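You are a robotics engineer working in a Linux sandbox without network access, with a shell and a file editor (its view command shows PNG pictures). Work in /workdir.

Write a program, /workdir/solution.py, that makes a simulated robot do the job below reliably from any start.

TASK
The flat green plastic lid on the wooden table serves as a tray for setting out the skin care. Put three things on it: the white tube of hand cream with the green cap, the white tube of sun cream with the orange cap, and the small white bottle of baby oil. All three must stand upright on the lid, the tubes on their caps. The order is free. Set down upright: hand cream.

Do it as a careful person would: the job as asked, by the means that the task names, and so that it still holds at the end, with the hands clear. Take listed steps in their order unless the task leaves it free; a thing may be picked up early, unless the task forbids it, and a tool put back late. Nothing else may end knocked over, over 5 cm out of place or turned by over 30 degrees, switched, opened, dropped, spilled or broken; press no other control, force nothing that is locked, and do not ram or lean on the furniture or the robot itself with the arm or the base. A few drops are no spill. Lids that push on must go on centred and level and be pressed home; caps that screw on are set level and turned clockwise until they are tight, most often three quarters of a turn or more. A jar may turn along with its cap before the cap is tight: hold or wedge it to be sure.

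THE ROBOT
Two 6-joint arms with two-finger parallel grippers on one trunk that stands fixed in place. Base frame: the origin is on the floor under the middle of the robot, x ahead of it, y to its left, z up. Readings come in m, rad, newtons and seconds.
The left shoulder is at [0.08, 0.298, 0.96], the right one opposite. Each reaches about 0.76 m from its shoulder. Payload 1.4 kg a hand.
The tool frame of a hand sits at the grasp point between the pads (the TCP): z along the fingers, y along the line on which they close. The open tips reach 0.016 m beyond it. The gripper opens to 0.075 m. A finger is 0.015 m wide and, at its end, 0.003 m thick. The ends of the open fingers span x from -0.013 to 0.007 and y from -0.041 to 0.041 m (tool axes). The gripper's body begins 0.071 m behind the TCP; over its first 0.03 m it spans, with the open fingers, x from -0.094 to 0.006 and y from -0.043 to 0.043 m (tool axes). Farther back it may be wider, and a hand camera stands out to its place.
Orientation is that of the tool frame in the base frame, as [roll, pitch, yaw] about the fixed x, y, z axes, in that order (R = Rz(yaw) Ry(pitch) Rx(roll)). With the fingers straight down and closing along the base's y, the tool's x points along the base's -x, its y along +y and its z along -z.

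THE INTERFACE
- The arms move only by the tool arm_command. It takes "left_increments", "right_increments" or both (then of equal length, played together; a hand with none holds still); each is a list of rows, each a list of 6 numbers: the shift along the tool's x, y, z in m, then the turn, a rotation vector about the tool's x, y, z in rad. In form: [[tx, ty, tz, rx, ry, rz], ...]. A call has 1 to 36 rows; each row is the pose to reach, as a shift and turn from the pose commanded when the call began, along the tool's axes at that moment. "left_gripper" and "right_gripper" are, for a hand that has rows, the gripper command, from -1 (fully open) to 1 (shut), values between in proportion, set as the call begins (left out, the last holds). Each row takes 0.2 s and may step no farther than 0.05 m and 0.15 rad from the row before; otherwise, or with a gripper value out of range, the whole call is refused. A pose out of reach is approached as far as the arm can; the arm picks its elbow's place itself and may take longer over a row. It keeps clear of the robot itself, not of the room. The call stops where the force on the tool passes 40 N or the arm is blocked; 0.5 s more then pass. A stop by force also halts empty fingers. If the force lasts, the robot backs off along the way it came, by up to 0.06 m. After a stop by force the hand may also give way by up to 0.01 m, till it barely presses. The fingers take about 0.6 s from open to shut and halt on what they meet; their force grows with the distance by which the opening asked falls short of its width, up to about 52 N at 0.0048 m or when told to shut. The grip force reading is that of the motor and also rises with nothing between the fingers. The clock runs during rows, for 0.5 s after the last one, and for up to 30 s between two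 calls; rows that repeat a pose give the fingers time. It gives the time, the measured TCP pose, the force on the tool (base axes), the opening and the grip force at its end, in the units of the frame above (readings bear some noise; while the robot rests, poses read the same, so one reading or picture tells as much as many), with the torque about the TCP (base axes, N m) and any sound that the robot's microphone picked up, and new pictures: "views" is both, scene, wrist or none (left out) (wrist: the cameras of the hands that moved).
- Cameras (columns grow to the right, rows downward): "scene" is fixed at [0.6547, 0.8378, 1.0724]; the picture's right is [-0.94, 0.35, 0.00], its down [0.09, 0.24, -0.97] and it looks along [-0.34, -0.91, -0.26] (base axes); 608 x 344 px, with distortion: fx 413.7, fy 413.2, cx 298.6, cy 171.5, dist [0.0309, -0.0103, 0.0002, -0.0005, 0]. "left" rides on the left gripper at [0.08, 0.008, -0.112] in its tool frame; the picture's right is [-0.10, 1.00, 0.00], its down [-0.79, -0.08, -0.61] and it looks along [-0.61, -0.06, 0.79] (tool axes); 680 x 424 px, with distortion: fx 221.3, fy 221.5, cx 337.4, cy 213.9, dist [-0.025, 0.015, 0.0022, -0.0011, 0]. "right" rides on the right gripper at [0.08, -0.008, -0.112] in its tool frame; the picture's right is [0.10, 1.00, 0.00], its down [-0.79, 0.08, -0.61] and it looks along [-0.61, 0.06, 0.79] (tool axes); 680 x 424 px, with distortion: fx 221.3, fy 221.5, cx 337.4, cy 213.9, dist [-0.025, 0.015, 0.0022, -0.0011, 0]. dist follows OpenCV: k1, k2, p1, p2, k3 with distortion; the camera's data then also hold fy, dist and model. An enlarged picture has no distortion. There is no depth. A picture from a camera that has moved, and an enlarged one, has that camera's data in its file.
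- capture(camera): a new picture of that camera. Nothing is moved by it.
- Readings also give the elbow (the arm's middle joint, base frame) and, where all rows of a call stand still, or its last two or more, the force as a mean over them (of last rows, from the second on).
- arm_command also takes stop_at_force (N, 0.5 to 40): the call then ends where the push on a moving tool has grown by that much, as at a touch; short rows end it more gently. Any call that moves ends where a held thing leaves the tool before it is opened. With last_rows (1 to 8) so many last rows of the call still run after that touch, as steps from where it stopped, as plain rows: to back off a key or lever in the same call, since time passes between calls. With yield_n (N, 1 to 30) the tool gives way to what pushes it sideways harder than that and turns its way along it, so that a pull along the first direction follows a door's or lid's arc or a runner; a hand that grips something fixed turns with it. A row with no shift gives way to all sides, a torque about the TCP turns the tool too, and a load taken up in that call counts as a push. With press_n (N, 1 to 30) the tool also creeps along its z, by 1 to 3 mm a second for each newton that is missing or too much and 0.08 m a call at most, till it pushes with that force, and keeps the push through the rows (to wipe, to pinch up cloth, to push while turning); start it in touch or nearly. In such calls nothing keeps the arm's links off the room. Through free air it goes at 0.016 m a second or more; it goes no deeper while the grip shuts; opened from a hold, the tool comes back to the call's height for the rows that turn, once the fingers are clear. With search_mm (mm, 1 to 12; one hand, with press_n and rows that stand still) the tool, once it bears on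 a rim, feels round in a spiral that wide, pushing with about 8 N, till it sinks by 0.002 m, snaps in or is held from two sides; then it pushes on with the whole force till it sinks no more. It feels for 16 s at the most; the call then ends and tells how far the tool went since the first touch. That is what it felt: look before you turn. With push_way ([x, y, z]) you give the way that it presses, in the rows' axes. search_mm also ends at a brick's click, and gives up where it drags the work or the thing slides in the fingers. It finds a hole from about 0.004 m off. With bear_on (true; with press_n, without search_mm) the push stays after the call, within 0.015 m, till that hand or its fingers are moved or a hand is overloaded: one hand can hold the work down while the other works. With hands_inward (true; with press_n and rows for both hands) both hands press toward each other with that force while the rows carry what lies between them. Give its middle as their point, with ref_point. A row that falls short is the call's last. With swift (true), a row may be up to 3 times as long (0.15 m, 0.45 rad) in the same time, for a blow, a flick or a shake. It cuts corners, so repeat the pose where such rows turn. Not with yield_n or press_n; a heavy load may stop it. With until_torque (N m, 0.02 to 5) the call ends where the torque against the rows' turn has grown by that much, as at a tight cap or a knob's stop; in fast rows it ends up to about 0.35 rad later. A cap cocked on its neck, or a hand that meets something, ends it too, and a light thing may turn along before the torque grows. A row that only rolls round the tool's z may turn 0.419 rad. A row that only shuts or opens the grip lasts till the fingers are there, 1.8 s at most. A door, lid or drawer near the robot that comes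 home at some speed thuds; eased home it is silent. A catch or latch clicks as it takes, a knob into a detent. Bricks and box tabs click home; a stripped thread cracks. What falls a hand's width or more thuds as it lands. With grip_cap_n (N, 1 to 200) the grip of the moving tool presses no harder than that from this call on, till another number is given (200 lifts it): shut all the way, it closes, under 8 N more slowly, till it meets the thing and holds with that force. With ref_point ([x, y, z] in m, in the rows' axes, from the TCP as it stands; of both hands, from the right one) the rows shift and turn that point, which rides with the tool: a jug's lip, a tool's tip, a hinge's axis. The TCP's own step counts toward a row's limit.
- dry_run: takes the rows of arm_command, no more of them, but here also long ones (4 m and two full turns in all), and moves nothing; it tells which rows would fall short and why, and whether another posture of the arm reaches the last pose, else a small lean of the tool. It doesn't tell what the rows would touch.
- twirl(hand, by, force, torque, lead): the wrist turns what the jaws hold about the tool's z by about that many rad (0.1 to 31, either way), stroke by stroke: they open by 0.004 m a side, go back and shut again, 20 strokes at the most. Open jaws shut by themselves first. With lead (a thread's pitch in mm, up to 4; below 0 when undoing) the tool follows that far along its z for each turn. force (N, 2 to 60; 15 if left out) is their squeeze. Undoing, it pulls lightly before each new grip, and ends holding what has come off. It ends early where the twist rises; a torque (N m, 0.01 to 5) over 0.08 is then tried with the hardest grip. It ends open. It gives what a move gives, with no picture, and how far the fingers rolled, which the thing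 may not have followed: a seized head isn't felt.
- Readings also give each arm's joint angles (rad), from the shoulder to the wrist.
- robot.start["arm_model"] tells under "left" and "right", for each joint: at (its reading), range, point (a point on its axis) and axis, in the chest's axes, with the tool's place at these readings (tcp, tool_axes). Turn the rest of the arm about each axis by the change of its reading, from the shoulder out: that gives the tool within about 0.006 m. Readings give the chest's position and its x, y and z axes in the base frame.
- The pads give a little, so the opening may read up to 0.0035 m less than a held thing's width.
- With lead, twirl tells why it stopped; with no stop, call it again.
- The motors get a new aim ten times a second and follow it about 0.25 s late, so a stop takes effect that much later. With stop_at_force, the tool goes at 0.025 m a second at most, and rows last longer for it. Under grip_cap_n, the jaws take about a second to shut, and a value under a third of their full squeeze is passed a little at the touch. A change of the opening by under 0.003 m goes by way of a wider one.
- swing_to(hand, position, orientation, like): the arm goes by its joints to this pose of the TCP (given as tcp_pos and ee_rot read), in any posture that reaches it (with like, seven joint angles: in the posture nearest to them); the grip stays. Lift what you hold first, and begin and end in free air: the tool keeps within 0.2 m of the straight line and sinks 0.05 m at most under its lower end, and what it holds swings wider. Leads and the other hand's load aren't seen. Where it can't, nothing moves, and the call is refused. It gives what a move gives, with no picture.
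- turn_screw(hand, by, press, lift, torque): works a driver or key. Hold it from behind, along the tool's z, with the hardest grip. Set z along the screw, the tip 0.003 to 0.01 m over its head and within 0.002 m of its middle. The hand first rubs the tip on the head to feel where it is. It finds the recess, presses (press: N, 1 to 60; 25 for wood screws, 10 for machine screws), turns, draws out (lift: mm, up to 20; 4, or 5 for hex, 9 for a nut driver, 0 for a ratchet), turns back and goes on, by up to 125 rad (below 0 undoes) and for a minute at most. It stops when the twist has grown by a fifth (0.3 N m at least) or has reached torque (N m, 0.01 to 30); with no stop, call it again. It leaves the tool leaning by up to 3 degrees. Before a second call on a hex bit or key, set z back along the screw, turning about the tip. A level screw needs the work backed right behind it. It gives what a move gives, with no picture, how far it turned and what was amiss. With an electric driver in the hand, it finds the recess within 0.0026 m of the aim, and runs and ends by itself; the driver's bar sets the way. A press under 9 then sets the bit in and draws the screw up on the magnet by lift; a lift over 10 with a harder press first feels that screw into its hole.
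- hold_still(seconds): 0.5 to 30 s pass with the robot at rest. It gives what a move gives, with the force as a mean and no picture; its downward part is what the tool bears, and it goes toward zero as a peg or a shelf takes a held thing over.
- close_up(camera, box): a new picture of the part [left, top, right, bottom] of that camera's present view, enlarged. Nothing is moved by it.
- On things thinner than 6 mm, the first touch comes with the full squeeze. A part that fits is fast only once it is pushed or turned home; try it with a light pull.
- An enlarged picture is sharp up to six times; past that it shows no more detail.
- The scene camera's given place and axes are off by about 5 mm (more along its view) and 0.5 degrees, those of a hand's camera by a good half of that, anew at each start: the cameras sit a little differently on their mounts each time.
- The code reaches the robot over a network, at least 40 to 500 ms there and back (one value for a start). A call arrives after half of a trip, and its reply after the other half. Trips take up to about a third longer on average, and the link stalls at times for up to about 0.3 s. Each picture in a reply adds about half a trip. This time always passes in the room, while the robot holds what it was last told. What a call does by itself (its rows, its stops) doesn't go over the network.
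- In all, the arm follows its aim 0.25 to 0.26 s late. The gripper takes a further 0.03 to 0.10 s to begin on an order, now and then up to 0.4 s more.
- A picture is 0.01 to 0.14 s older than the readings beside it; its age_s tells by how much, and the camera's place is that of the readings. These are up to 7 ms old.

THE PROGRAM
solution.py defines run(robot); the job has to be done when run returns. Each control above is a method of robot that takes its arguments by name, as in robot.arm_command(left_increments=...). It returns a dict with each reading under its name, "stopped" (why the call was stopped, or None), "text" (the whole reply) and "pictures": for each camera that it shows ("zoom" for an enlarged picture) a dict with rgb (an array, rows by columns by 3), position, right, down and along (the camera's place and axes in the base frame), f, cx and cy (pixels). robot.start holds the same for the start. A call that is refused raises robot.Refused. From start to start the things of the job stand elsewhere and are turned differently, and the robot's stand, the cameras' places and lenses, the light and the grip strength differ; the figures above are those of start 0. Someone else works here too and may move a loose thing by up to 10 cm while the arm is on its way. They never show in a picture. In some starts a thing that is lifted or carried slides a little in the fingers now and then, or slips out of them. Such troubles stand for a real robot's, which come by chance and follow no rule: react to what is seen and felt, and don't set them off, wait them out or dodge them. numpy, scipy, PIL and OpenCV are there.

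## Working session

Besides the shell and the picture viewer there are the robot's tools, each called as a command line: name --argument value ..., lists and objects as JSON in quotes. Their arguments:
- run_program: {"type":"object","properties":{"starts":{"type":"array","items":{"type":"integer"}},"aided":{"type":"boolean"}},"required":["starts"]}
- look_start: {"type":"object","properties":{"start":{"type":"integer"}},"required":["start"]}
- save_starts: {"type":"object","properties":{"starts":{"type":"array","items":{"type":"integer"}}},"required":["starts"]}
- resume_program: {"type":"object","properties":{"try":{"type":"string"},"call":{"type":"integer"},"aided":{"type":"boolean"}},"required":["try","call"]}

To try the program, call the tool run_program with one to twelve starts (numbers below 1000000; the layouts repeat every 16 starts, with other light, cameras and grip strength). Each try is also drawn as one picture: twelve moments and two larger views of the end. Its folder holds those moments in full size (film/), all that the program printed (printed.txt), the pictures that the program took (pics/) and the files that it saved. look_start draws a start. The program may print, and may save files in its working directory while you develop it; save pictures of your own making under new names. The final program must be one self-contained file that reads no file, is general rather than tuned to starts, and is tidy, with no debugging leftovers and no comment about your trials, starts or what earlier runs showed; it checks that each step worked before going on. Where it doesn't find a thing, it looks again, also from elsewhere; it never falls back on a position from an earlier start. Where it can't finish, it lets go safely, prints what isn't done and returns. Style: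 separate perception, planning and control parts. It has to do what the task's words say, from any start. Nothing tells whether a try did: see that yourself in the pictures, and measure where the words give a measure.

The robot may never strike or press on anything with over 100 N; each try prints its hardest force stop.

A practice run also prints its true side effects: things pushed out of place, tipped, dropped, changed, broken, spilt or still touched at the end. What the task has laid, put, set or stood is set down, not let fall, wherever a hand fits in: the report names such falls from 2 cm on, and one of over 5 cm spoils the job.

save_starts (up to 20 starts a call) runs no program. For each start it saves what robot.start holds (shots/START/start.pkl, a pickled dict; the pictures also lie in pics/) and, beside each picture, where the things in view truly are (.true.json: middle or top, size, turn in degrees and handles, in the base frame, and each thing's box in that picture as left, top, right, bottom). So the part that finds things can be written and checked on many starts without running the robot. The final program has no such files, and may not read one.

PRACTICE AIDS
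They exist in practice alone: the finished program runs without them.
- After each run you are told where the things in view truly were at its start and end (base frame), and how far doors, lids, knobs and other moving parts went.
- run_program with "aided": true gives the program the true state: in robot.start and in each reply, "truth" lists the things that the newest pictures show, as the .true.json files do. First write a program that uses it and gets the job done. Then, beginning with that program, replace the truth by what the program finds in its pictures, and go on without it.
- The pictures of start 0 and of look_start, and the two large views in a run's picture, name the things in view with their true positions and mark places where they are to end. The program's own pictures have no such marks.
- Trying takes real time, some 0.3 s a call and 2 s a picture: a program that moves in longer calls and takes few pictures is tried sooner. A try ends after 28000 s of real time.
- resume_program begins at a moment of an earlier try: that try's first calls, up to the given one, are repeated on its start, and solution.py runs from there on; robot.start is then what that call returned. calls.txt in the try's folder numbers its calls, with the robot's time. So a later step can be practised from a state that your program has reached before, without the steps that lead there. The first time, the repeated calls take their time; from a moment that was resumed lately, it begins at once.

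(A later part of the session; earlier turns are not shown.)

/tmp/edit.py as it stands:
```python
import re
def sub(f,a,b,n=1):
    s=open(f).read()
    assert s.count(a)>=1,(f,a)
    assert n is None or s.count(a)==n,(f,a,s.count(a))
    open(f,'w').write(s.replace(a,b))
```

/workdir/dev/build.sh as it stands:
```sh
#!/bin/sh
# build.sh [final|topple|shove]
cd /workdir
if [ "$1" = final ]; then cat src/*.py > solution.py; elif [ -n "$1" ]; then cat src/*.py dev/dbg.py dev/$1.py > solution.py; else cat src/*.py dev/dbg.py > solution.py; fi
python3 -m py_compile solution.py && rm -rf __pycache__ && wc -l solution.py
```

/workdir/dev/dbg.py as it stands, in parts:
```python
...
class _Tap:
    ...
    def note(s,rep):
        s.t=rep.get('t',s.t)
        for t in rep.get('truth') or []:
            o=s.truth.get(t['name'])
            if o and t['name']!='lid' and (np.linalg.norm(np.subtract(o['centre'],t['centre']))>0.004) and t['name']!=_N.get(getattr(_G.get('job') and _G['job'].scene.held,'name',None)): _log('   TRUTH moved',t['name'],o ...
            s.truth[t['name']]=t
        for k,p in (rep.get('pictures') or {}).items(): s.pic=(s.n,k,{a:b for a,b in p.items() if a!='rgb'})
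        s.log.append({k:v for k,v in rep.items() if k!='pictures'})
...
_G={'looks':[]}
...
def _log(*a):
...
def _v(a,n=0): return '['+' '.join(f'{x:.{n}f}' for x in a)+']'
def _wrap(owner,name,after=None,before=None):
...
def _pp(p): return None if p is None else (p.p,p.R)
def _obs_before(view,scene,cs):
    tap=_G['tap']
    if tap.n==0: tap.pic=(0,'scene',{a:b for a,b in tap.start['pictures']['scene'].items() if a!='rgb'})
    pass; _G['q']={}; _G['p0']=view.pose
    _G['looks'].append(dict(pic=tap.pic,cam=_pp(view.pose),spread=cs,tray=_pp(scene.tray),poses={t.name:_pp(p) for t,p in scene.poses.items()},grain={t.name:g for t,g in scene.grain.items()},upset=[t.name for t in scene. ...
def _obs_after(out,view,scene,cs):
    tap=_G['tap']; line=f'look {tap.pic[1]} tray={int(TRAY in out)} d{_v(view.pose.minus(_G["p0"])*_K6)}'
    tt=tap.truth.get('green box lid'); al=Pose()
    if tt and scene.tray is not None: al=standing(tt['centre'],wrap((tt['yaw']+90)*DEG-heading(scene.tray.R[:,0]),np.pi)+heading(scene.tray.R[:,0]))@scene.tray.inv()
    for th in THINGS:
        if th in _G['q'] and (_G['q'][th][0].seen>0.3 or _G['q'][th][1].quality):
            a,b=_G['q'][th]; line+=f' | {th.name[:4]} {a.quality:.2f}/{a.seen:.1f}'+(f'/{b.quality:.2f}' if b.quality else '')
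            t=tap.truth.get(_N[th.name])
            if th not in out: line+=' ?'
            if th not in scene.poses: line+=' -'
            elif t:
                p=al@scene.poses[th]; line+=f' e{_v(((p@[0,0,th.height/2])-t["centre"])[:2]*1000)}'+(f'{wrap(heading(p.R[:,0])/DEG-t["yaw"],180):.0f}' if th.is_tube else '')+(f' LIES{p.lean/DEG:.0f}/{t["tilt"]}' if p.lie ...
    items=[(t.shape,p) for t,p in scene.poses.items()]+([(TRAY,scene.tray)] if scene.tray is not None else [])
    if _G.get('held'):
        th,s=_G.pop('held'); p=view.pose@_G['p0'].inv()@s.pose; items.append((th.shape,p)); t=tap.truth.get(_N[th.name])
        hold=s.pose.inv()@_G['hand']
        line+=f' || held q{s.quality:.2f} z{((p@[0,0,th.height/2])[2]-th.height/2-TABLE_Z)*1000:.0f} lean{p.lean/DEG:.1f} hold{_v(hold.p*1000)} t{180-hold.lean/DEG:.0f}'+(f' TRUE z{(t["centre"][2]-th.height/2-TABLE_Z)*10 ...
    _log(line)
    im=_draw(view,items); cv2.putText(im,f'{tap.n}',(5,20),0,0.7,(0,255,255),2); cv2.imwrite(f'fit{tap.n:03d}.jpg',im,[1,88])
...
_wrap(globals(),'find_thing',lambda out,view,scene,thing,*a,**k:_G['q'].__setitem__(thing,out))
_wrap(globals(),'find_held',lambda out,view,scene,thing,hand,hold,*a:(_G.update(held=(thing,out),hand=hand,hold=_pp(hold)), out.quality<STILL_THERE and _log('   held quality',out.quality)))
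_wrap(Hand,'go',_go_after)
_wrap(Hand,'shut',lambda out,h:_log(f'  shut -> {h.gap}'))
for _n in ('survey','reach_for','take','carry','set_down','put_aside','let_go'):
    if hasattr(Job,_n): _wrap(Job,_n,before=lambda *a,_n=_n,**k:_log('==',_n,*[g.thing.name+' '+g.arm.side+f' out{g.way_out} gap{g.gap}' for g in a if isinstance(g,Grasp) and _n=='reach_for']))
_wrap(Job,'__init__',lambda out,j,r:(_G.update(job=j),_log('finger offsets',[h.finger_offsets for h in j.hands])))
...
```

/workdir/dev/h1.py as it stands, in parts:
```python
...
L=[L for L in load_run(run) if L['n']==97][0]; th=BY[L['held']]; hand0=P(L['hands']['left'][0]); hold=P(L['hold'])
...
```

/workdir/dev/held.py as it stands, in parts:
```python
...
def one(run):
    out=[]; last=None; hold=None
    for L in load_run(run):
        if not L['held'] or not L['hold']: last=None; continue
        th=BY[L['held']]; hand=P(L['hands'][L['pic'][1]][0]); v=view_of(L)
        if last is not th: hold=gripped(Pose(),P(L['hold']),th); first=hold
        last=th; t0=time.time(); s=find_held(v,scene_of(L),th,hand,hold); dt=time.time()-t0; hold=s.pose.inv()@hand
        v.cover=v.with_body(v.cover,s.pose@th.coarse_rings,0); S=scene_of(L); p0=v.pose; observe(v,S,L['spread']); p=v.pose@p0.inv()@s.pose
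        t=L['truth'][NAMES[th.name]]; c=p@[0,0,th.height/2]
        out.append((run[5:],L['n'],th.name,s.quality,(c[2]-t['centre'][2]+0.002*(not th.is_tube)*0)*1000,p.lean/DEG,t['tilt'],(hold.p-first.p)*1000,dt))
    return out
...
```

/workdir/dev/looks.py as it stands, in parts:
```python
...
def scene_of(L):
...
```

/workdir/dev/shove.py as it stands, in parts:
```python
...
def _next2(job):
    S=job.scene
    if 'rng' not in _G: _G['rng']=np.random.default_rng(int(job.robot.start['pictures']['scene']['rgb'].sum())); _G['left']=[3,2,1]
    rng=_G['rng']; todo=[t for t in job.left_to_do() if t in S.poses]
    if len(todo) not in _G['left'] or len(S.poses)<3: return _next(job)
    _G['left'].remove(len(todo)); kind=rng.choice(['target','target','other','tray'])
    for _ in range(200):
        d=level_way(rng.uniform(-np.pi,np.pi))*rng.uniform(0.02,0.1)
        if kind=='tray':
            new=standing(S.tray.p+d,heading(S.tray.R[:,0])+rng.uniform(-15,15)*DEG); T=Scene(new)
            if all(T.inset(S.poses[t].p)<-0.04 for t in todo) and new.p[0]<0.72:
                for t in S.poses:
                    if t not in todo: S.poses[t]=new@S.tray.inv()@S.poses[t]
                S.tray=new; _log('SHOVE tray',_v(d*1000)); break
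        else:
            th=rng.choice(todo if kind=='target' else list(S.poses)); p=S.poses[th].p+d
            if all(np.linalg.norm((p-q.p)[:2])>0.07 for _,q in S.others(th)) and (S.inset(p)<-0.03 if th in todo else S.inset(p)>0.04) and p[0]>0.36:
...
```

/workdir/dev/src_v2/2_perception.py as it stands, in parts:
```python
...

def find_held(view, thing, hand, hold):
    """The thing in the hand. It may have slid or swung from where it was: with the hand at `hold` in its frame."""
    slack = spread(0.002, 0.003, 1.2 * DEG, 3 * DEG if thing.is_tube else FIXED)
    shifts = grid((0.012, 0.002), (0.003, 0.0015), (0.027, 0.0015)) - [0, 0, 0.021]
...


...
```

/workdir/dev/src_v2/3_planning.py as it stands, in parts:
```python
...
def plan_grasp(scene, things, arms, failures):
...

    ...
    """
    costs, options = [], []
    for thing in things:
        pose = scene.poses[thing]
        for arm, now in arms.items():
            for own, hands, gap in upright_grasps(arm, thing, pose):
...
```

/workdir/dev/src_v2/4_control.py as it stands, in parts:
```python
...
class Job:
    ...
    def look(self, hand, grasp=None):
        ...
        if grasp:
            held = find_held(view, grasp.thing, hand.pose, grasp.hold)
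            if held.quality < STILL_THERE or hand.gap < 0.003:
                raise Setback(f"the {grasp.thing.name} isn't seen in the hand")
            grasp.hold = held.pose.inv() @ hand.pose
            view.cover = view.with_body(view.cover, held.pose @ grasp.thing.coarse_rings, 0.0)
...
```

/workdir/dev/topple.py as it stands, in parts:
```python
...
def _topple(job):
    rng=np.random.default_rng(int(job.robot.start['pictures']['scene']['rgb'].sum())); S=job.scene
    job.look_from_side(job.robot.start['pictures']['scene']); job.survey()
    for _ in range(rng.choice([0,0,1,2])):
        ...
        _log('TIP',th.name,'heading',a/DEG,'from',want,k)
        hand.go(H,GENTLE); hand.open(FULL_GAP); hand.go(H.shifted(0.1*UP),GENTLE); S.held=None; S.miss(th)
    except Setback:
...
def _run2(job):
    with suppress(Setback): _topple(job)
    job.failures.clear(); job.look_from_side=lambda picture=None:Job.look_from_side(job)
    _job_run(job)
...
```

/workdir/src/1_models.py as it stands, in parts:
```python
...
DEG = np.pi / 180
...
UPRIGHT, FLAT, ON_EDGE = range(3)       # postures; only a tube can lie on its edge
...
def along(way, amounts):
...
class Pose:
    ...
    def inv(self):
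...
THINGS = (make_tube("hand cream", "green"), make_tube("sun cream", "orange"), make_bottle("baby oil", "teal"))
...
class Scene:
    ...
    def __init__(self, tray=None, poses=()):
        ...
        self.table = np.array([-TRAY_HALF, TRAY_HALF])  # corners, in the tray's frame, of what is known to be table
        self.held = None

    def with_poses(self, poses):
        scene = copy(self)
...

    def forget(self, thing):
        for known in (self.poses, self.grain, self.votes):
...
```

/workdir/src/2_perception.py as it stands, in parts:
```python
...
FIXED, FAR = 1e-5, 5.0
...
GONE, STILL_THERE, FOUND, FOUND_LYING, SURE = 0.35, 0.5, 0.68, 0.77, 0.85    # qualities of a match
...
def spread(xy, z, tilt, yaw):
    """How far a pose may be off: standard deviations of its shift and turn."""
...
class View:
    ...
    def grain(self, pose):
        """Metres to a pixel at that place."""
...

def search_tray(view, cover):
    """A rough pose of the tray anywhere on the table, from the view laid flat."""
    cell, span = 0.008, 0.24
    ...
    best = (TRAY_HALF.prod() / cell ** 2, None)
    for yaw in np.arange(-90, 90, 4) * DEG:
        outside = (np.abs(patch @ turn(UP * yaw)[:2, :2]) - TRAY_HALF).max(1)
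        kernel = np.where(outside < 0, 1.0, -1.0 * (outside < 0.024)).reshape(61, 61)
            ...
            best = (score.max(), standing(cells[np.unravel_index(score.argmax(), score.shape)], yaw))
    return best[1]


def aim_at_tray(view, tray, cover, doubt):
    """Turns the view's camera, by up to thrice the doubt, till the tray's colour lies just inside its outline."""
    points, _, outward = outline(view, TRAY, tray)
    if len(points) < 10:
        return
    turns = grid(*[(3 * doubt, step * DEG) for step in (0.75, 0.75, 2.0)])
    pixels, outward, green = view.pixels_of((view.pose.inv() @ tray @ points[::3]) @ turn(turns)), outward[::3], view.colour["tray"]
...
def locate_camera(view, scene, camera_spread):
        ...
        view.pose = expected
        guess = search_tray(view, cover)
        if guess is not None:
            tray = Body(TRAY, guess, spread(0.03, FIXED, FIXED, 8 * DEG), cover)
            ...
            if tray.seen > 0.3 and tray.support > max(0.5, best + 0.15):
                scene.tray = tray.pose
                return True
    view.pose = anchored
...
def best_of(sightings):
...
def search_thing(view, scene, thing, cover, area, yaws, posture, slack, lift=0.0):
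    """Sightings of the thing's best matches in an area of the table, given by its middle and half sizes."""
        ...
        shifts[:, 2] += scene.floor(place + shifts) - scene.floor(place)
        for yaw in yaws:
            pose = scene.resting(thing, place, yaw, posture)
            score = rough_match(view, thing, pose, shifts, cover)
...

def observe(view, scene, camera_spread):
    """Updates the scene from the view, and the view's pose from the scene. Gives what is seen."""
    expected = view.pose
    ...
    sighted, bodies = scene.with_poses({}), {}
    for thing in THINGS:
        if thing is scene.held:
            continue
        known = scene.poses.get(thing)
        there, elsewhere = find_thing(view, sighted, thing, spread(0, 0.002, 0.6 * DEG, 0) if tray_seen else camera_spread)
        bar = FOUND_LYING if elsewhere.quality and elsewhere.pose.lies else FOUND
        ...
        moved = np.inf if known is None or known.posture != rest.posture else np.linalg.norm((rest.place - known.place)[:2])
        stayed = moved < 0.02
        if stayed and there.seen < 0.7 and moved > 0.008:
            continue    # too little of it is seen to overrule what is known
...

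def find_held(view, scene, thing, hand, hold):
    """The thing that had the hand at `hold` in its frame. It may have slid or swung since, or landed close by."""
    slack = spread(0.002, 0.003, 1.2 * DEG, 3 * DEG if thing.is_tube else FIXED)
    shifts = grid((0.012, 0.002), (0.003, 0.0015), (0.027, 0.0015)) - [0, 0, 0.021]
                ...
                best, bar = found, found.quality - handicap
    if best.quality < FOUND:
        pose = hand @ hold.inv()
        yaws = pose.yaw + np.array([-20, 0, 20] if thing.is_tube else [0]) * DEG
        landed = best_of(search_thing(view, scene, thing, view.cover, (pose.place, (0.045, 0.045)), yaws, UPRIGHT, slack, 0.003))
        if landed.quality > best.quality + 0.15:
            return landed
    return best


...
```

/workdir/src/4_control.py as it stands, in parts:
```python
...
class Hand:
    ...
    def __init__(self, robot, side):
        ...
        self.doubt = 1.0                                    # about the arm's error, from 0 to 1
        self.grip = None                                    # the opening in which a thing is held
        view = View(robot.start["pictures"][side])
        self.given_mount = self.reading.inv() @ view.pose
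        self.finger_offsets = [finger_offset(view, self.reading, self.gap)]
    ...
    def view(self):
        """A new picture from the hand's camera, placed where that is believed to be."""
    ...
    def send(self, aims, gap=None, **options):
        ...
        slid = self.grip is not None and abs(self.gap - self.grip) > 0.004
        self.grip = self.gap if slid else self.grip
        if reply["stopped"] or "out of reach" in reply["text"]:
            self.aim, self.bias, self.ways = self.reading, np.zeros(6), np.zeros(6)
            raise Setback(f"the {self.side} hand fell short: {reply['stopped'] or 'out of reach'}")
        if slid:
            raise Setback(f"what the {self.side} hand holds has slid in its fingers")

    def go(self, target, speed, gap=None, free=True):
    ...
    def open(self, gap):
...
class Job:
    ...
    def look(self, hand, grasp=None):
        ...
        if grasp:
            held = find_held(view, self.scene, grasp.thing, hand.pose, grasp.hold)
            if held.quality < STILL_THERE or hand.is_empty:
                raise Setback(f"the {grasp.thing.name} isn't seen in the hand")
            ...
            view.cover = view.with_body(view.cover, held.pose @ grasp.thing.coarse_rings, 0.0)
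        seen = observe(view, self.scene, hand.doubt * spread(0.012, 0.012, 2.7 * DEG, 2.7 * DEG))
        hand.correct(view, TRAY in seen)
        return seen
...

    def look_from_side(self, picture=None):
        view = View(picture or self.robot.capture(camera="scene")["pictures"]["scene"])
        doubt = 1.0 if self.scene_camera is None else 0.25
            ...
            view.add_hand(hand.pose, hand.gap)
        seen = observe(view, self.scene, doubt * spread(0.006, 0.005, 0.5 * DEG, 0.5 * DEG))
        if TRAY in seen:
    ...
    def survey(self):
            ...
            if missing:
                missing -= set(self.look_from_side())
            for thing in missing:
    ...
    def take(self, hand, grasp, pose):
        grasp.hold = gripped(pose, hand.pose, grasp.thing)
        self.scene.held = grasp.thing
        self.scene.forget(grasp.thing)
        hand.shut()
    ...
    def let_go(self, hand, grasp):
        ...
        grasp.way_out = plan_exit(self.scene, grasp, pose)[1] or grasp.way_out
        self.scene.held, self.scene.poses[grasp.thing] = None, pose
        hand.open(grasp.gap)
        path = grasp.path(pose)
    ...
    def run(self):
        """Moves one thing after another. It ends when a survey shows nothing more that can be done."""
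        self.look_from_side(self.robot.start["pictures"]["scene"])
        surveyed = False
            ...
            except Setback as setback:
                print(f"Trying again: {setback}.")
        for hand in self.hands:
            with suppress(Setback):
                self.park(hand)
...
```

View /workdir/dev/z.png

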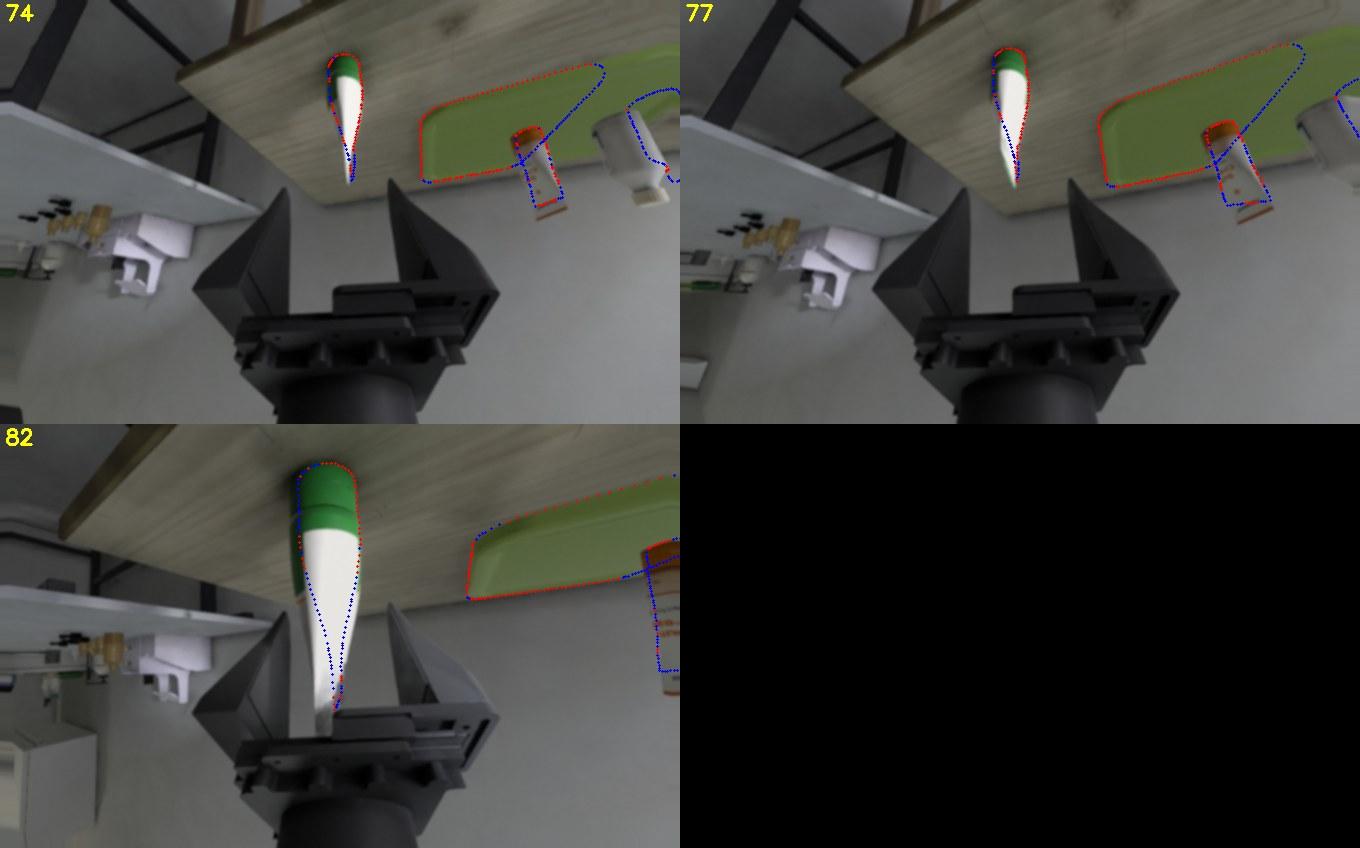

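```bash
cd /workdir; python3 - <<'E'
exec(open('/tmp/edit.py').read())
f='src/2_perception.py'
sub(f,'''def find_held(view, scene, thing, hand, hold):
    """The thing that had the hand at `hold` in its frame. It may have slid or swung since, or landed close by."""
''','''def find_held(view, thing, hand, hold):
    """The thing in the hand. It may have slid or swung from where it was: with the hand at `hold` in its frame."""
''')
sub(f,'''    if best.quality < FOUND:
        pose = hand @ hold.inv()
        yaws = pose.yaw + np.array([-20, 0, 20] if thing.is_tube else [0]) * DEG
        landed = best_of(search_thing(view, scene, thing, view.cover, (pose.place, (0.045, 0.045)), yaws, UPRIGHT, slack, 0.003))
        if landed.quality > best.quality + 0.15:
            return landed
    return best
''','''    return best


def find_landed(view, scene, thing, pose):
    """The thing on its foot, close to the pose from which it has slipped."""
    yaws = pose.yaw + np.array([-20, 0, 20] if thing.is_tube else [0]) * DEG
    slack = spread(0.004, 0.003, 2 * DEG, 8 * DEG if thing.is_tube else FIXED)
    return best_of(search_thing(view, scene, thing, view.cover, (pose.place, (0.045, 0.045)), yaws, UPRIGHT, slack, 0.003))
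''')
sub(f,'''def search_tray(view, cover):
    """A rough pose of the tray anywhere on the table, from the view laid flat."""''','''def search_tray(view, cover, yaws):
    """A rough pose of the tray anywhere on the table, with one of the yaws, from the view laid flat."""''')
sub(f,'''    for yaw in np.arange(-90, 90, 4) * DEG:
        outside''','''    for yaw in yaws:
        outside''')
sub(f,'''        guess = search_tray(view, cover)
''','''        yaws = np.arange(-90, 90, 4) * DEG if scene.tray is None else scene.tray.yaw + np.arange(-40, 41, 4) * DEG
        guess = search_tray(view, cover, yaws)
''')
sub(f,'''                scene.tray = tray.pose
''','''                scene.place_tray(tray.pose)
''')
sub(f,'''def observe(view, scene, camera_spread):
    """Updates the scene from the view, and the view's pose from the scene. Gives what is seen."""''','''def observe(view, scene, camera_spread, things):
    """Updates the tray and the things from the view, and the view's pose from them. Gives what is seen."""''')
sub(f,'''    for thing in THINGS:
        if thing is scene.held:
            continue
        known = scene.poses.get(thing)
        there''','''    for thing in things:
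        known = scene.poses.get(thing)
        there''')
f='src/1_models.py'
sub(f,'''        self.held = None

''','''
''')
sub(f,'''    def forget(self, thing):''','''    def place_tray(self, pose):
        """Takes over the tray's new pose. What stands on it has gone along."""
        for thing in filter(self.stands_on_tray, THINGS):
            self.poses[thing] = pose @ self.tray.inv() @ self.poses[thing]
            self.grain.pop(thing, None)
        self.tray = pose

    def forget(self, thing):''')
f='src/4_control.py'
sub(f,'''            held = find_held(view, self.scene, grasp.thing, hand.pose, grasp.hold)
''','''            held = find_held(view, grasp.thing, hand.pose, grasp.hold)
            if hand.has_slipped and held.quality < FOUND:
                held = best_of([held, find_landed(view, self.scene, grasp.thing, hand.pose @ grasp.hold.inv())])
''')
sub(f,'''        seen = observe(view, self.scene, hand.doubt * spread(0.012, 0.012, 2.7 * DEG, 2.7 * DEG))
''','''        at_rest = [thing for thing in THINGS if not (grasp and thing is grasp.thing)]
        seen = observe(view, self.scene, hand.doubt * spread(0.012, 0.012, 2.7 * DEG, 2.7 * DEG), at_rest)
''')
sub(f,'''    def look_from_side(self, picture=None):
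''','''    def look_from_side(self, things, picture=None):
        """The same by the fixed camera, for the tray and the given things."""
''')
sub(f,'''doubt * spread(0.006, 0.005, 0.5 * DEG, 0.5 * DEG))''','''doubt * spread(0.006, 0.005, 0.5 * DEG, 0.5 * DEG), things)''')
sub(f,'''set(self.look_from_side())''','''set(self.look_from_side(THINGS))''')
sub(f,'''self.look_from_side(self.robot.start["pictures"]["scene"])''','''self.look_from_side(THINGS, self.robot.start["pictures"]["scene"])''')
sub(f,'''                print(f"Trying again: {setback}.")
''','''                print(f"Trying again: {setback}.")
                self.look_from_side(things=[])
''')
sub(f,'''        self.scene.held = grasp.thing
''','')
sub(f,'''        self.scene.held, self.scene.poses[grasp.thing] = None, pose
''','''        self.scene.poses[grasp.thing] = pose
''')
sub(f,'''        self.grip = None                                    # the opening in which a thing is held
''','''        self.grip = None                                    # the opening in which a thing is held
        self.has_slipped = False                            # whether that has changed since the fingers shut
''')
sub(f,'''        self.grip = self.gap if slid else self.grip
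''','''        if slid:
            self.grip, self.has_slipped = self.gap, True
''')
sub(f,'''        self.grip = self.gap

''','''        self.grip, self.has_slipped = self.gap, False

''')
f='dev/dbg.py'
sub(f,'lambda out,view,scene,thing,hand,hold,*a','lambda out,view,thing,hand,hold,*a')
sub(f,"_N.get(getattr(_G.get('job') and _G['job'].scene.held,'name',None))","_N.get(_G.get('inhand'))")
sub(f,"def _obs_before(view,scene,cs):","def _obs_before(view,scene,cs,things):")
sub(f,"def _obs_after(out,view,scene,cs):","def _obs_after(out,view,scene,cs,things):")
sub(f,"held=getattr(scene.held,'name',None)","held=_G.get('inhand'),things=[t.name for t in things]")
sub(f,"_wrap(Hand,'go',_go_after)","""_wrap(Hand,'go',_go_after)
_wrap(Job,'take',before=lambda j,h,g,p:_G.update(inhand=g.thing.name))
_wrap(Hand,'open',before=lambda h,g:_G.update(inhand=None))
_wrap(globals(),'find_landed',lambda out,*a:_log('   landed?',out.quality,out.pose and _v(out.pose.p*1000)))""")
sub('dev/held.py','s=find_held(v,scene_of(L),th,hand,hold)','s=find_held(v,th,hand,hold)')
sub('dev/held.py',"observe(v,S,L['spread'])","observe(v,S,L['spread'],[t for t in THINGS if t is not th])")
sub('dev/h1.py','s=find_held(v,scene_of(L),th,hand,hold)','s=find_landed(v,scene_of(L),th,hand@hold.inv())')
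sub('dev/topple.py',"job.look_from_side(job.robot.start","job.look_from_side(THINGS,job.robot.start")
sub('dev/topple.py',"S.held=None; ","")
sub('dev/topple.py',"job.look_from_side=lambda picture=None:Job.look_from_side(job)","job.look_from_side=lambda things,picture=None:Job.look_from_side(job,things)")
sub('dev/shove.py',"kind=rng.choice(['target','target','other','tray'])","kind=rng.choice(['target','other','tray','tray'])")
E
grep -n "held" src/1_models.py src/2_perception.py src/3_planning.py | head; grep -n "observe(" dev/*.py | cut -c1-200; timeout 100 python3 dev/h1.py; dev/build.sh shove
```

```text
src/2_perception.py:398:def find_held(view, thing, hand, hold):
dev/bench.py:1:# bench.py 'runs/009*' [mode]: replay observe() on logged looks; priors: truth perturbed (mode p), unknown (mode u), as logged (mode l)
dev/bench.py:29:    t0=time.time(); got=observe(v,S,L['spread']); dt=time.time()-t0
dev/held.py:12:        v.cover=v.with_body(v.cover,s.pose@th.coarse_rings,0); S=scene_of(L); p0=v.pose; observe(v,S,L['spread'],[t for t in THINGS if t is not th]); p=v.pose@p0.inv()@s.pose
dev/lie1.py:11:        find_thing=ft; t0=time.time(); got=observe(v,S,L['spread']); find_thing=old
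dev/yaw0.py:8:    got=observe(v,S,L['spread']); out=[]
0.528458103087372 0.84251968503937 [0.4 0.  0.8] 47.89694946883293 0.42845660032139166 0.2488868236541748
1661 solution.py
```

```bash
cd /workdir; python3 - <<'E'
exec(open('/tmp/edit.py').read())
f='src/2_perception.py'
sub(f,'''        stayed = moved < 0.02
''','''        stayed = moved < (0.02 if tray_seen else 0.045)
''')
for f in ('dev/bench.py','dev/lie1.py'): sub(f,"observe(v,S,L['spread'])","observe(v,S,L['spread'],[t for t in THINGS if t.name!=L['held']])")
E
dev/build.sh shove
```

```text
1661 solution.py
```

run_program --starts '[48,51,54,56,57,58,59,60]' --aided true

```text
start 48: the program ran to its end; ended at 465 s after 134 calls; force stops 0; side effects: none; picture: runs/018_start48/film.png
truly, at the start (base frame, m): hand cream tube middle [0.489, -0.029, 0.822], turned -13.0 degrees; green box lid middle [0.6, 0.228, 0.759], turned -90.0 degrees; sun cream tube middle [0.358, 0.105, 0.822], turned 57.0 degrees; baby oil bottle middle [0.346, 0.356, 0.818], turned -167.0 degrees; lid middle [0.346, 0.356, 0.879], turned -167.0 degrees; clamp light button middle [0.253, 0.573, 0.846], slid to -0.0 (shut 0.0, open 0.003)
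truly, at the end (base frame, m): hand cream tube middle [0.604, 0.121, 0.835], turned -14.0 degrees; green box lid middle [0.6, 0.228, 0.759], turned -90.0 degrees; sun cream tube middle [0.61, 0.204, 0.835], turned 140.0 degrees; baby oil bottle middle [0.604, 0.337, 0.832], turned 161.0 degrees; lid middle [0.604, 0.337, 0.893], turned 161.0 degrees
truly, parts that move: clamp light button slides from 0 (shut) to 3 (open) mm: -0 at the start, -0 to -0 on the way, -0 at the end
Trying again: the hand cream or its neighbours aren't as they were.
Trying again: the sun cream or its neighbours aren't as they were.
Trying again: the sun cream isn't seen where it should be.
Trying again: the sun cream or its neighbours aren't as they were.
Trying again: the sun cream or its neighbours aren't as they were.
Trying again: the sun cream or its neighbours aren't as they were.
Trying again: the sun cream or its neighbours aren't as they were.

start 51: the program ran to its end; ended at 206 s after 103 calls; force stops 0; side effects: none; picture: runs/018_start51/film.png
truly, at the start (base frame, m): hand cream tube middle [0.424, -0.137, 0.822], turned -15.0 degrees; green box lid middle [0.65, 0.113, 0.759], turned -90.0 degrees; sun cream tube middle [0.427, 0.083, 0.822], turned 50.0 degrees; baby oil bottle middle [0.454, 0.3, 0.818], turned 116.0 degrees; lid middle [0.454, 0.3, 0.879], turned 116.0 degrees; clamp light button middle [0.303, 0.523, 0.846], slid to -0.0 (shut 0.0, open 0.003)
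truly, at the end (base frame, m): hand cream tube middle [0.583, 0.009, 0.835], turned -21.0 degrees; green box lid middle [0.65, 0.113, 0.759], turned -90.0 degrees; sun cream tube middle [0.639, 0.105, 0.835], turned -11.0 degrees; baby oil bottle middle [0.652, 0.217, 0.832], turned 107.0 degrees; lid middle [0.652, 0.217, 0.893], turned 107.0 degrees
truly, parts that move: clamp light button slides from 0 (shut) to 3 (open) mm: -0 at the start, -0 to -0 on the way, -0 at the end
Trying again: the baby oil or its neighbours aren't as they were.
Trying again: the hand cream or its neighbours aren't as they were.

start 54: the program ran to its end; ended at 292 s after 139 calls; force stops 0; side effects: none; picture: runs/018_start54/film.png
truly, at the start (base frame, m): hand cream tube middle [0.386, -0.015, 0.822], turned 66.0 degrees; green box lid middle [0.6, 0.232, 0.759], turned -90.0 degrees; sun cream tube middle [0.422, 0.136, 0.822], turned 76.0 degrees; baby oil bottle middle [0.406, 0.411, 0.818], turned -108.0 degrees; lid middle [0.406, 0.411, 0.879], turned -108.0 degrees; clamp light button middle [0.253, 0.623, 0.846], slid to -0.0 (shut 0.0, open 0.003)
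truly, at the end (base frame, m): hand cream tube middle [0.6, 0.129, 0.835], turned 175.0 degrees; green box lid middle [0.6, 0.232, 0.759], turned -90.0 degrees; sun cream tube middle [0.61, 0.233, 0.835], turned 21.0 degrees; baby oil bottle middle [0.601, 0.336, 0.832], turned -124.0 degrees; lid middle [0.601, 0.336, 0.893], turned -124.0 degrees
truly, parts that move: clamp light button slides from 0 (shut) to 3 (open) mm: -0 at the start, -0 to -0 on the way, -0 at the end
Trying again: the sun cream or its neighbours aren't as they were.
Trying again: the sun cream or its neighbours aren't as they were.
Trying again: the left hand fell short: out of reach.
Trying again: the left hand fell short: out of reach.
Trying again: the sun cream or its neighbours aren't as they were.
Trying again: the hand cream isn't seen where it should be.

start 56: the program ran to its end; ended at 229 s after 117 calls; force stops 0; side effects: none; picture: runs/018_start56/film.png
truly, at the start (base frame, m): hand cream tube middle [0.504, -0.143, 0.822], turned 2.0 degrees; green box lid middle [0.712, 0.12, 0.759], turned -90.0 degrees; sun cream tube middle [0.436, 0.134, 0.822], turned 90.0 degrees; baby oil bottle middle [0.405, 0.215, 0.818], turned -178.0 degrees; lid middle [0.405, 0.215, 0.879], turned -178.0 degrees
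truly, at the end (base frame, m): hand cream tube middle [0.645, 0.019, 0.835], turned 33.0 degrees; green box lid middle [0.712, 0.12, 0.759], turned -90.0 degrees; sun cream tube middle [0.672, 0.115, 0.835], turned 158.0 degrees; baby oil bottle middle [0.675, 0.225, 0.832], turned -146.0 degrees; lid middle [0.675, 0.225, 0.893], turned -146.0 degrees
Trying again: the baby oil or its neighbours aren't as they were.
Trying again: the hand cream or its neighbours aren't as they were.
Trying again: the hand cream or its neighbours aren't as they were.

start 57: the program ran to its end; ended at 334 s after 135 calls; force stops 0; side effects: none; picture: runs/018_start57/film.png
truly, at the start (base frame, m): hand cream tube middle [0.413, -0.227, 0.822], turned 27.0 degrees; green box lid middle [0.65, -0.023, 0.759], turned -90.0 degrees; sun cream tube middle [0.394, -0.064, 0.822], turned -116.0 degrees; baby oil bottle middle [0.406, 0.051, 0.818], turned -3.0 degrees; lid middle [0.406, 0.051, 0.879], turned -3.0 degrees
truly, at the end (base frame, m): hand cream tube middle [0.656, -0.125, 0.835], turned 18.0 degrees; green box lid middle [0.65, -0.023, 0.759], turned -90.0 degrees; sun cream tube middle [0.613, -0.023, 0.835], turned -148.0 degrees; baby oil bottle middle [0.63, 0.082, 0.832], turned 14.0 degrees
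truly, parts that move: clamp light button slides from 0 (shut) to 3 (open) mm: -0 at the start, -0 to -0 on the way, -0 at the end
Trying again: the sun cream isn't seen where it should be.
Trying again: what the left hand holds has slid in its fingers.

start 58: the program ran to its end; ended at 179 s after 106 calls; force stops 0; side effects: none; picture: runs/018_start58/film.png
truly, at the start (base frame, m): hand cream tube middle [0.456, -0.26, 0.822], turned -60.0 degrees; green box lid middle [0.6, 0.02, 0.759], turned -90.0 degrees; sun cream tube middle [0.413, 0.003, 0.822], turned -178.0 degrees; baby oil bottle middle [0.393, 0.104, 0.818], turned -17.0 degrees; lid middle [0.393, 0.104, 0.879], turned -17.0 degrees
truly, at the end (base frame, m): hand cream tube middle [0.603, -0.082, 0.835], turned 17.0 degrees; green box lid middle [0.6, 0.02, 0.759], turned -90.0 degrees; sun cream tube middle [0.562, 0.023, 0.835], turned -153.0 degrees; baby oil bottle middle [0.601, 0.125, 0.832], turned -4.0 degrees; lid middle [0.601, 0.125, 0.893], turned -4.0 degrees
truly, parts that move: clamp light button slides from 0 (shut) to 3 (open) mm: -0 at the start, -0 to -0 on the way, -0 at the end
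Trying again: the sun cream or its neighbours aren't as they were.
Trying again: the hand cream or its neighbours aren't as they were.

start 59: the program ran to its end; ended at 174 s after 108 calls; force stops 0; side effects: none; picture: runs/018_start59/film.png
truly, at the start (base frame, m): hand cream tube middle [0.549, -0.281, 0.822], turned -66.0 degrees; green box lid middle [0.7, 0.051, 0.759], turned -90.0 degrees; sun cream tube middle [0.478, -0.026, 0.822], turned 179.0 degrees; baby oil bottle middle [0.462, 0.056, 0.818], turned 79.0 degrees; lid middle [0.462, 0.056, 0.879], turned 79.0 degrees; clamp light button middle [0.353, 0.523, 0.846], slid to -0.0 (shut 0.0, open 0.003)
truly, at the end (base frame, m): hand cream tube middle [0.647, -0.052, 0.835], turned 18.0 degrees; green box lid middle [0.7, 0.051, 0.759], turned -90.0 degrees; sun cream tube middle [0.639, 0.046, 0.835], turned 163.0 degrees; baby oil bottle middle [0.655, 0.157, 0.832], turned 107.0 degrees
truly, parts that move: clamp light button slides from 0 (shut) to 3 (open) mm: -0 at the start, -0 to -0 on the way, -0 at the end
Trying again: the hand cream or its neighbours aren't as they were.

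start 60: the program ran to its end; ended at 227 s after 118 calls; force stops 0; side effects: none; picture: runs/018_start60/film.png
truly, at the start (base frame, m): hand cream tube middle [0.507, -0.125, 0.822], turned 118.0 degrees; green box lid middle [0.691, 0.12, 0.759], turned -90.0 degrees; sun cream tube middle [0.504, 0.052, 0.822], turned 7.0 degrees; baby oil bottle middle [0.489, 0.3, 0.818], turned 76.0 degrees; lid middle [0.489, 0.3, 0.879], turned 76.0 degrees
truly, at the end (base frame, m): hand cream tube middle [0.658, 0.022, 0.835], turned 173.0 degrees; green box lid middle [0.691, 0.12, 0.759], turned -90.0 degrees; sun cream tube middle [0.629, 0.115, 0.835], turned -21.0 degrees; baby oil bottle middle [0.669, 0.223, 0.832], turned 56.0 degrees; lid middle [0.669, 0.223, 0.893], turned 56.0 degrees
truly, parts that move: clamp light button slides from 0 (shut) to 3 (open) mm: -0 at the start, -0 to -0 on the way, -0 at the end
Trying again: the baby oil or its neighbours aren't as they were.
Trying again: the hand cream or its neighbours aren't as they were.
```

```bash
cd /workdir; grep -v "  go " runs/018_start48/log.txt | sed -n '/SHOVE tray/,$p' | cut -c1-170 | head -64
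```

```text
 38   60.9 SHOVE tray [9 28 0]
 38   60.9 == reach_for baby oil left out(0.05, 0.05) gap0.075
 41   64.2 look left tray=1 d[19 -5 3 1 1 7] | hand 0.76/1.0 e[0 2]-6 | baby 0.57/1.0/0.56 e[9 20]
 43   67.3 look left tray=1 d[-2 -5 1 -0 -0 0] | hand 0.92/1.0 e[2 4]-11 | baby 0.76/1.0 e[9 21]
 45   71.4 look left tray=1 d[-3 -2 -1 -0 -0 0] | hand 1.00/1.0 e[0 3]-1 | baby 0.76/0.8 e[10 18]
 45   71.4 == take
 46   75.7   shut -> 0.0462
 48   78.2 == carry
 49   78.2 look left tray=1 d[-2 -2 -3 -1 -0 1] | hand 1.01/1.0 e[1 4]-1 || held q0.72 z29 lean1.2 hold[-5 -3 84] t35 TRUE z32 tilt2
 59   91.8 look left tray=1 d[-11 10 4 -1 -0 3] | hand 1.06/0.8 e[-0 -2]-1 || held q0.84 z37 lean1.0 hold[-4 -3 83] t34 TRUE z36 tilt2
 59   91.8 == set_down
 62   95.8 look left tray=1 d[0 2 -1 0 0 0] | hand 1.06/0.9 e[-0 -3]-1 || held q0.85 z20 lean0.4 hold[-4 -3 84] t34 TRUE z19 tilt1
 63   99.1 == let_go
 66  103.5 look left tray=1 d[3 -4 -1 0 -0 -0] | hand 1.14/1.0 e[0 -1]-1 | baby 0.89/1.0 e[-1 -0]
 67  106.1 SHOVE tray [40 -14 0]
 67  106.1 == reach_for sun cream left out(0.05, 0.05) gap0.068
 70  109.1 look left tray=1 d[-3 -4 3 5 1 -1] | hand 0.93/0.6 e[3 0]-1 | sun  0.20/1.0/0.95 e[-2 1]-2 | baby 0.71/1.0 e[-1 0]
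 70  109.1 SETBACK the sun cream or its neighbours aren't as they were
 71  109.1 look scene tray=1 d[0 0 0 -0 -0 -0]
 71  109.1 == reach_for sun cream left out(0.05, 0.05) gap0.068
 74  118.0 look left tray=0 d[0 0 0 0 0 0] | sun  0.07/1.0 ? -
 74  118.0 SETBACK the sun cream isn't seen where it should be
 75  118.0 look scene tray=1 d[0 -0 0 -0 -0 0]
 75  118.0 == survey
 77  124.8 look left tray=1 d[1 7 -8 -4 1 -0] | hand 0.88/1.0 e[3 0]1 | sun  0.00/0.0/1.03 e[2 1]0 | baby 0.87/1.0 e[-0 -0]
 80  158.1 look right tray=1 d[1 8 0 1 -0 4] | hand 0.95/1.0 e[2 3]1 | sun  0.83/1.0/0.81 e[-10 19]-5
 80  158.1 == reach_for sun cream left out(0.05, 0.05) gap0.068
 84  171.5 look left tray=1 d[-1 -3 -0 4 1 0] | hand 0.91/1.0 e[2 1]1 | sun  0.10/1.0/1.00 e[-0 -1]0 | baby 0.69/1.0 e[0 0]
 84  171.5 SETBACK the sun cream or its neighbours aren't as they were
 85  171.5 look scene tray=1 d[0 0 0 -0 -0 0]
 85  171.5 == reach_for sun cream left out(0.05, 0.05) gap0.068
 88  189.9 look left tray=0 d[2 0 -2 -1 2 0] | hand -0.01/0.8 ? e[2 1]1 | sun  0.03/1.0/0.79 e[64 16]-61
 88  189.9 SETBACK the sun cream or its neighbours aren't as they were
 89  189.9 look scene tray=1 d[0 -0 0 -0 -0 -0]
 89  189.9 == reach_for sun cream left out(0.05, 0.05) gap0.068
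 92  206.6 look left tray=1 d[1 -9 3 -0 4 1] | hand 0.74/0.8 e[3 2]-1 | sun  0.22/1.0/1.02 e[-0 5]-2 | baby 0.68/1.0 e[-1 1]
 92  206.6 SETBACK the sun cream or its neighbours aren't as they were
 93  206.6 look scene tray=1 d[0 -0 0 -0 -0 -0]
 93  206.6 == reach_for sun cream left out(0.05, 0.05) gap0.068
 96  225.7 look left tray=0 d[3 1 -2 -1 4 0] | hand -0.00/0.4 ? e[3 2]-1 | sun  0.03/1.0/1.01 e[51 26]9
 96  225.7 SETBACK the sun cream or its neighbours aren't as they were
 97  225.7 look scene tray=1 d[0 -0 0 -0 -0 -0]
 97  225.7 == reach_for sun cream left out(0.05, 0.05) gap0.068
100  241.2 look left tray=0 d[-2 6 8 1 -1 -1] | hand 0.09/1.0 ? e[3 2]-1 | sun  1.09/1.0 e[52 23]9
102  244.3 look left tray=0 d[1 2 -1 0 -1 0] | hand 0.04/0.9 ? - | sun  1.04/1.0 e[52 22]9
104  248.5 look left tray=0 d[6 7 5 -0 -0 0] | sun  0.88/1.0 e[47 17]9
106  278.0 look left tray=0 d[1 0 0 0 1 0] | sun  0.92/1.0 e[46 17]9
106  278.0 == take
107  311.7   shut -> 0.0242
109  314.1 == carry
110  314.1 look left tray=0 d[0 0 0 0 0 0] || held q0.76 z38 lean0.3 hold[2 -3 93] t35 TRUE z37 tilt1
120  349.9 look left tray=1 d[1 -1 -10 2 -2 -4] | hand 0.00/0.0/0.84 e[1 8]75 | baby -0.00/0.9 ? - || held q0.77 z32 lean2.7 hold[0 -1 91] t35 TRUE z28 tilt4
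120  349.9 == set_down
123  382.2 look left tray=1 d[1 3 -0 1 2 0] | hand 1.02/0.8 e[-3 0]70 || held q0.87 z18 lean2.5 hold[-2 0 88] t35 TRUE z17 tilt6
124  402.9 == let_go
127  407.4 look left tray=1 d[3 -3 1 -0 1 -1] | hand 0.95/0.8 e[-1 -0]5 | sun  0.85/1.0/0.81 e[-3 1]1 | baby 0.00/0.0/0.57 ? -
128  438.9 == survey
130  441.3 look left tray=1 d[25 8 -6 2 0 -1] | hand 0.91/1.0 e[3 1]5 | sun  1.05/1.0 e[-3 1]-4 | baby 0.00/0.0/0.88 e[-1 0]
133  459.2 look right tray=1 d[11 1 -5 -2 -1 -1] | hand 0.93/1.0 e[3 3]5 | baby -0.00/0.1/0.53 ? e[-1 0]
134  464.9 END cpu 308.820670023 [[0.5, 0.5, 0.5, 0.5, 0.5, 0.7, 0.5, 0.5, 0.7, 0.2, 0.5, 0.2, 0.5, 0.5], [-0.5, -0.3, -0.3, 0.0]]
```

```bash
cd /workdir; sed -n '/SHOVE/,$p' runs/018_start54/log.txt | grep -v "  go " | cut -c1-170 | head -90
```

```text
  6   15.1 SHOVE tray [27 32 0]
  6   15.1 == reach_for baby oil left out(0.05, 0.05) gap0.075
 10   21.4 look left tray=1 d[0 6 5 2 0 -0] | sun  0.05/0.5 ? e[3 20]4 | baby 0.92/1.0 e[2 7]
 12   24.4 look left tray=1 d[1 -3 2 0 0 -0] | sun  -0.00/0.4 ? e[3 20]4 | baby 0.88/1.0 e[0 5]
 14   28.2 look left tray=1 d[-1 -4 2 0 0 -0] | baby 0.95/0.8 e[1 4]
 16   30.5 look left tray=1 d[-1 -1 0 0 0 0] | baby 0.94/0.8 e[-0 3]
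 16   30.5 == take
 17   35.2   shut -> 0.0472
 20   38.9 == carry
 21   38.9 look left tray=1 d[0 -1 -2 -0 -0 0] || held q0.82 z33 lean0.5 hold[-2 -1 83] t40 TRUE z34 tilt1
 28   49.4 look left tray=1 d[1 -8 -5 0 -0 0] || held q0.86 z29 lean0.9 hold[-2 -1 83] t40 TRUE z32 tilt2
 28   49.4 == set_down
 31   53.4 look left tray=1 d[-0 -2 -0 0 -0 -0] || held q0.86 z18 lean0.2 hold[-2 -1 83] t40 TRUE z21 tilt2
 33   57.9 == let_go
 36   62.5 look left tray=1 d[1 -1 2 0 -0 0] | baby 1.00/1.0 e[-2 -1]
 37   65.3 SHOVE tray [-27 94 0]
 37   65.3 == reach_for sun cream left out(0.05, 0.05) gap0.068
 40   70.4 look left tray=1 d[4 3 2 1 -2 -1] | hand 0.51/0.8/0.78 e[27 30]-3 | sun  0.39/1.0/0.88 e[-5 16]-3
 40   70.4 SETBACK the sun cream or its neighbours aren't as they were
 41   70.4 look scene tray=1 d[-0 -0 0 0 -0 -0]
 41   70.4 == reach_for sun cream left out(0.05, 0.05) gap0.068
 44   76.2 look left tray=1 d[-1 -2 -1 -0 -0 0] | hand 0.41/1.0/0.80 e[-19 -16]-13 | sun  0.86/1.0 e[-2 14]2
 46   80.5 look left tray=1 d[-3 -1 -0 0 0 -0] | hand 0.76/0.7 ? e[-19 -16]-13 | sun  0.87/1.0 e[-3 16]-13
 50   86.8 look left tray=1 d[-3 -8 1 -1 -1 -0] | hand 0.68/0.9 e[-25 -16]-13 | sun  0.77/1.0 e[-1 19]12
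 50   86.8 SETBACK the sun cream or its neighbours aren't as they were
 53   91.9 look scene tray=1 d[-0 0 0 0 -0 -0]
 53   91.9 == reach_for sun cream left out(0.05, 0.05) gap0.068
 55   94.1    !! arm_command None ['left hand out of reach, approached as far as the arm can: row 1 (row 1: joint 4 at its end (1 is at the shoulder); short by 0.005 m an
 55   94.1 SETBACK the left hand fell short: out of reach
 56   94.1 look scene tray=1 d[-0 -0 0 0 -0 -0]
 56   94.1 == reach_for sun cream left out(0.05, 0.05) gap0.068
 58   96.3    !! arm_command None ['left hand out of reach, approached as far as the arm can: row 2 (row 2: joint 4 at its end (1 is at the shoulder); short by 0.009 m an
 58   96.3 SETBACK the left hand fell short: out of reach
 59   96.3 look scene tray=1 d[0 -0 0 0 -0 -0]
 59   96.3 == reach_for sun cream left out(0.05, 0.05) gap0.068
 62   99.6 look left tray=1 d[13 5 -6 3 -1 1] | hand 0.23/0.7 ? e[-43 -40]-11 | sun  0.44/1.0/1.01 e[-0 4]-0
 62   99.6 SETBACK the sun cream or its neighbours aren't as they were
 63   99.6 look scene tray=1 d[0 -0 0 0 -0 -0]
 63   99.6 == reach_for sun cream left out(0.05, 0.05) gap0.068
 67  111.1 look left tray=1 d[-4 -0 -1 -6 -7 1] | sun  1.11/1.0 e[1 -1]-1 | baby 0.71/0.9 e[-1 -2]
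 69  114.5 look left tray=1 d[-0 1 1 -0 -0 -0] | sun  1.07/1.0 e[1 -1]-1 | baby 0.34/0.6/0.54 ? e[-1 -2]
 72  119.7 look left tray=1 d[2 3 -2 0 -0 -0] | sun  1.05/0.8 e[2 -1]-1
 72  119.7 == take
 73  125.3   shut -> 0.0221
 75  128.2 == carry
 76  128.2 look left tray=1 d[-1 -1 2 -0 0 0] || held q0.93 z40 lean1.5 hold[6 1 90] t36 TRUE z34 tilt1
 84  139.7 look left tray=1 d[-1 7 2 3 -2 -0] | baby 0.88/1.0 e[0 -0] || held q0.89 z45 lean2.8 hold[6 -0 91] t36 TRUE z40 tilt4
 84  139.7 == set_down
 86  142.3 look left tray=1 d[-1 -1 -1 0 -0 0] | baby 0.93/1.0 e[-0 -1] || held q0.91 z22 lean0.3 hold[5 -0 91] t36 TRUE z17 tilt1
 87  145.8 == let_go
 90  150.4 look left tray=1 d[0 0 1 -0 -0 -0] | sun  0.97/1.0 e[-1 0]-2 | baby 0.92/1.0 e[-1 0]
 91  153.1 SHOVE target hand cream [21 -37 0]
 91  153.1 == reach_for hand cream left out(0.05, 0.05) gap0.068
 94  159.1 look left tray=0 d[0 0 0 0 0 0] | hand 0.43/1.0 ? e[-27 -84]-2
 94  159.1 SETBACK the hand cream isn't seen where it should be
 95  159.1 look scene tray=1 d[0 3 -0 0 0 0]
 95  159.1 == survey
 97  166.1 look left tray=1 d[-3 -6 -4 -1 -0 -1] | hand 0.00/0.0/1.17 e[1 4]-2 | sun  1.11/1.0 e[-1 0]-2 | baby 1.00/0.6 e[-1 0]
100  198.5 look right tray=1 d[4 5 -1 0 -0 0] | hand 1.06/1.0 e[-0 3]3 | sun  0.96/1.0 e[-1 0]-2
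100  198.5 == reach_for hand cream left out(0.05, 0.05) gap0.068
104  207.4 look left tray=0 d[8 7 5 0 -4 1] | hand 0.78/1.0/0.88 e[-3 1]3
106  220.8 look left tray=0 d[-4 -3 -3 -0 -0 -0] | hand 0.95/1.0 e[-1 2]3
109  225.5 look left tray=0 d[-4 -2 2 -1 -1 -0] | hand 0.97/0.9 e[1 3]3
111  228.1 look left tray=0 d[-1 -1 -2 0 0 -0] | hand 0.92/1.0 e[2 4]3
111  228.1 == take
112  233.4   shut -> 0.0245
114  236.2 == carry
115  236.2 look left tray=0 d[0 0 0 0 0 0] || held q0.95 z33 lean1.0 hold[3 -0 93] t35 TRUE z33 tilt1
125  250.1 look left tray=1 d[-1 4 3 -4 -1 0] | sun  0.86/1.0 e[-2 1]-2 | baby 0.69/0.6 e[-1 0] || held q0.82 z44 lean3.9 hold[3 0 91] t35 TRUE z45 tilt6
125  250.1 == set_down
128  254.3 look left tray=1 d[1 2 -1 -0 0 0] | sun  0.82/1.0 e[-1 1]-2 | baby 0.78/0.5 e[-1 0] || held q0.83 z21 lean0.3 hold[2 0 91] t35 TRUE z22 tilt3
129  257.7 == let_go
132  262.3 look left tray=1 d[2 -2 -0 -0 -0 0] | hand 0.83/1.0/0.83 e[0 1]-1 | sun  0.84/1.0 e[-1 1]-2 | baby 0.82/1.0 e[-1 0]
133  279.8 == survey
135  282.6 look left tray=1 d[-0 -3 -2 -1 -0 -1] | hand 0.96/1.0 e[0 1]-1 | sun  1.10/1.0 e[-1 1]-2 | baby 0.99/0.6 e[-1 0]
138  288.4 look right tray=1 d[0 -1 2 0 0 0] | hand 0.97/1.0 e[0 1]-1 | sun  0.85/0.8 e[-1 1]-2
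139  292.1 END cpu 101.93142326099999 [[0.5, 0.5, 0.5, 0.3, -0.5, -0.3, 0.5, -0.5, 0.3, -0.3, 0.5], [1.0, 1.0, 1.0, 1.0]]
```

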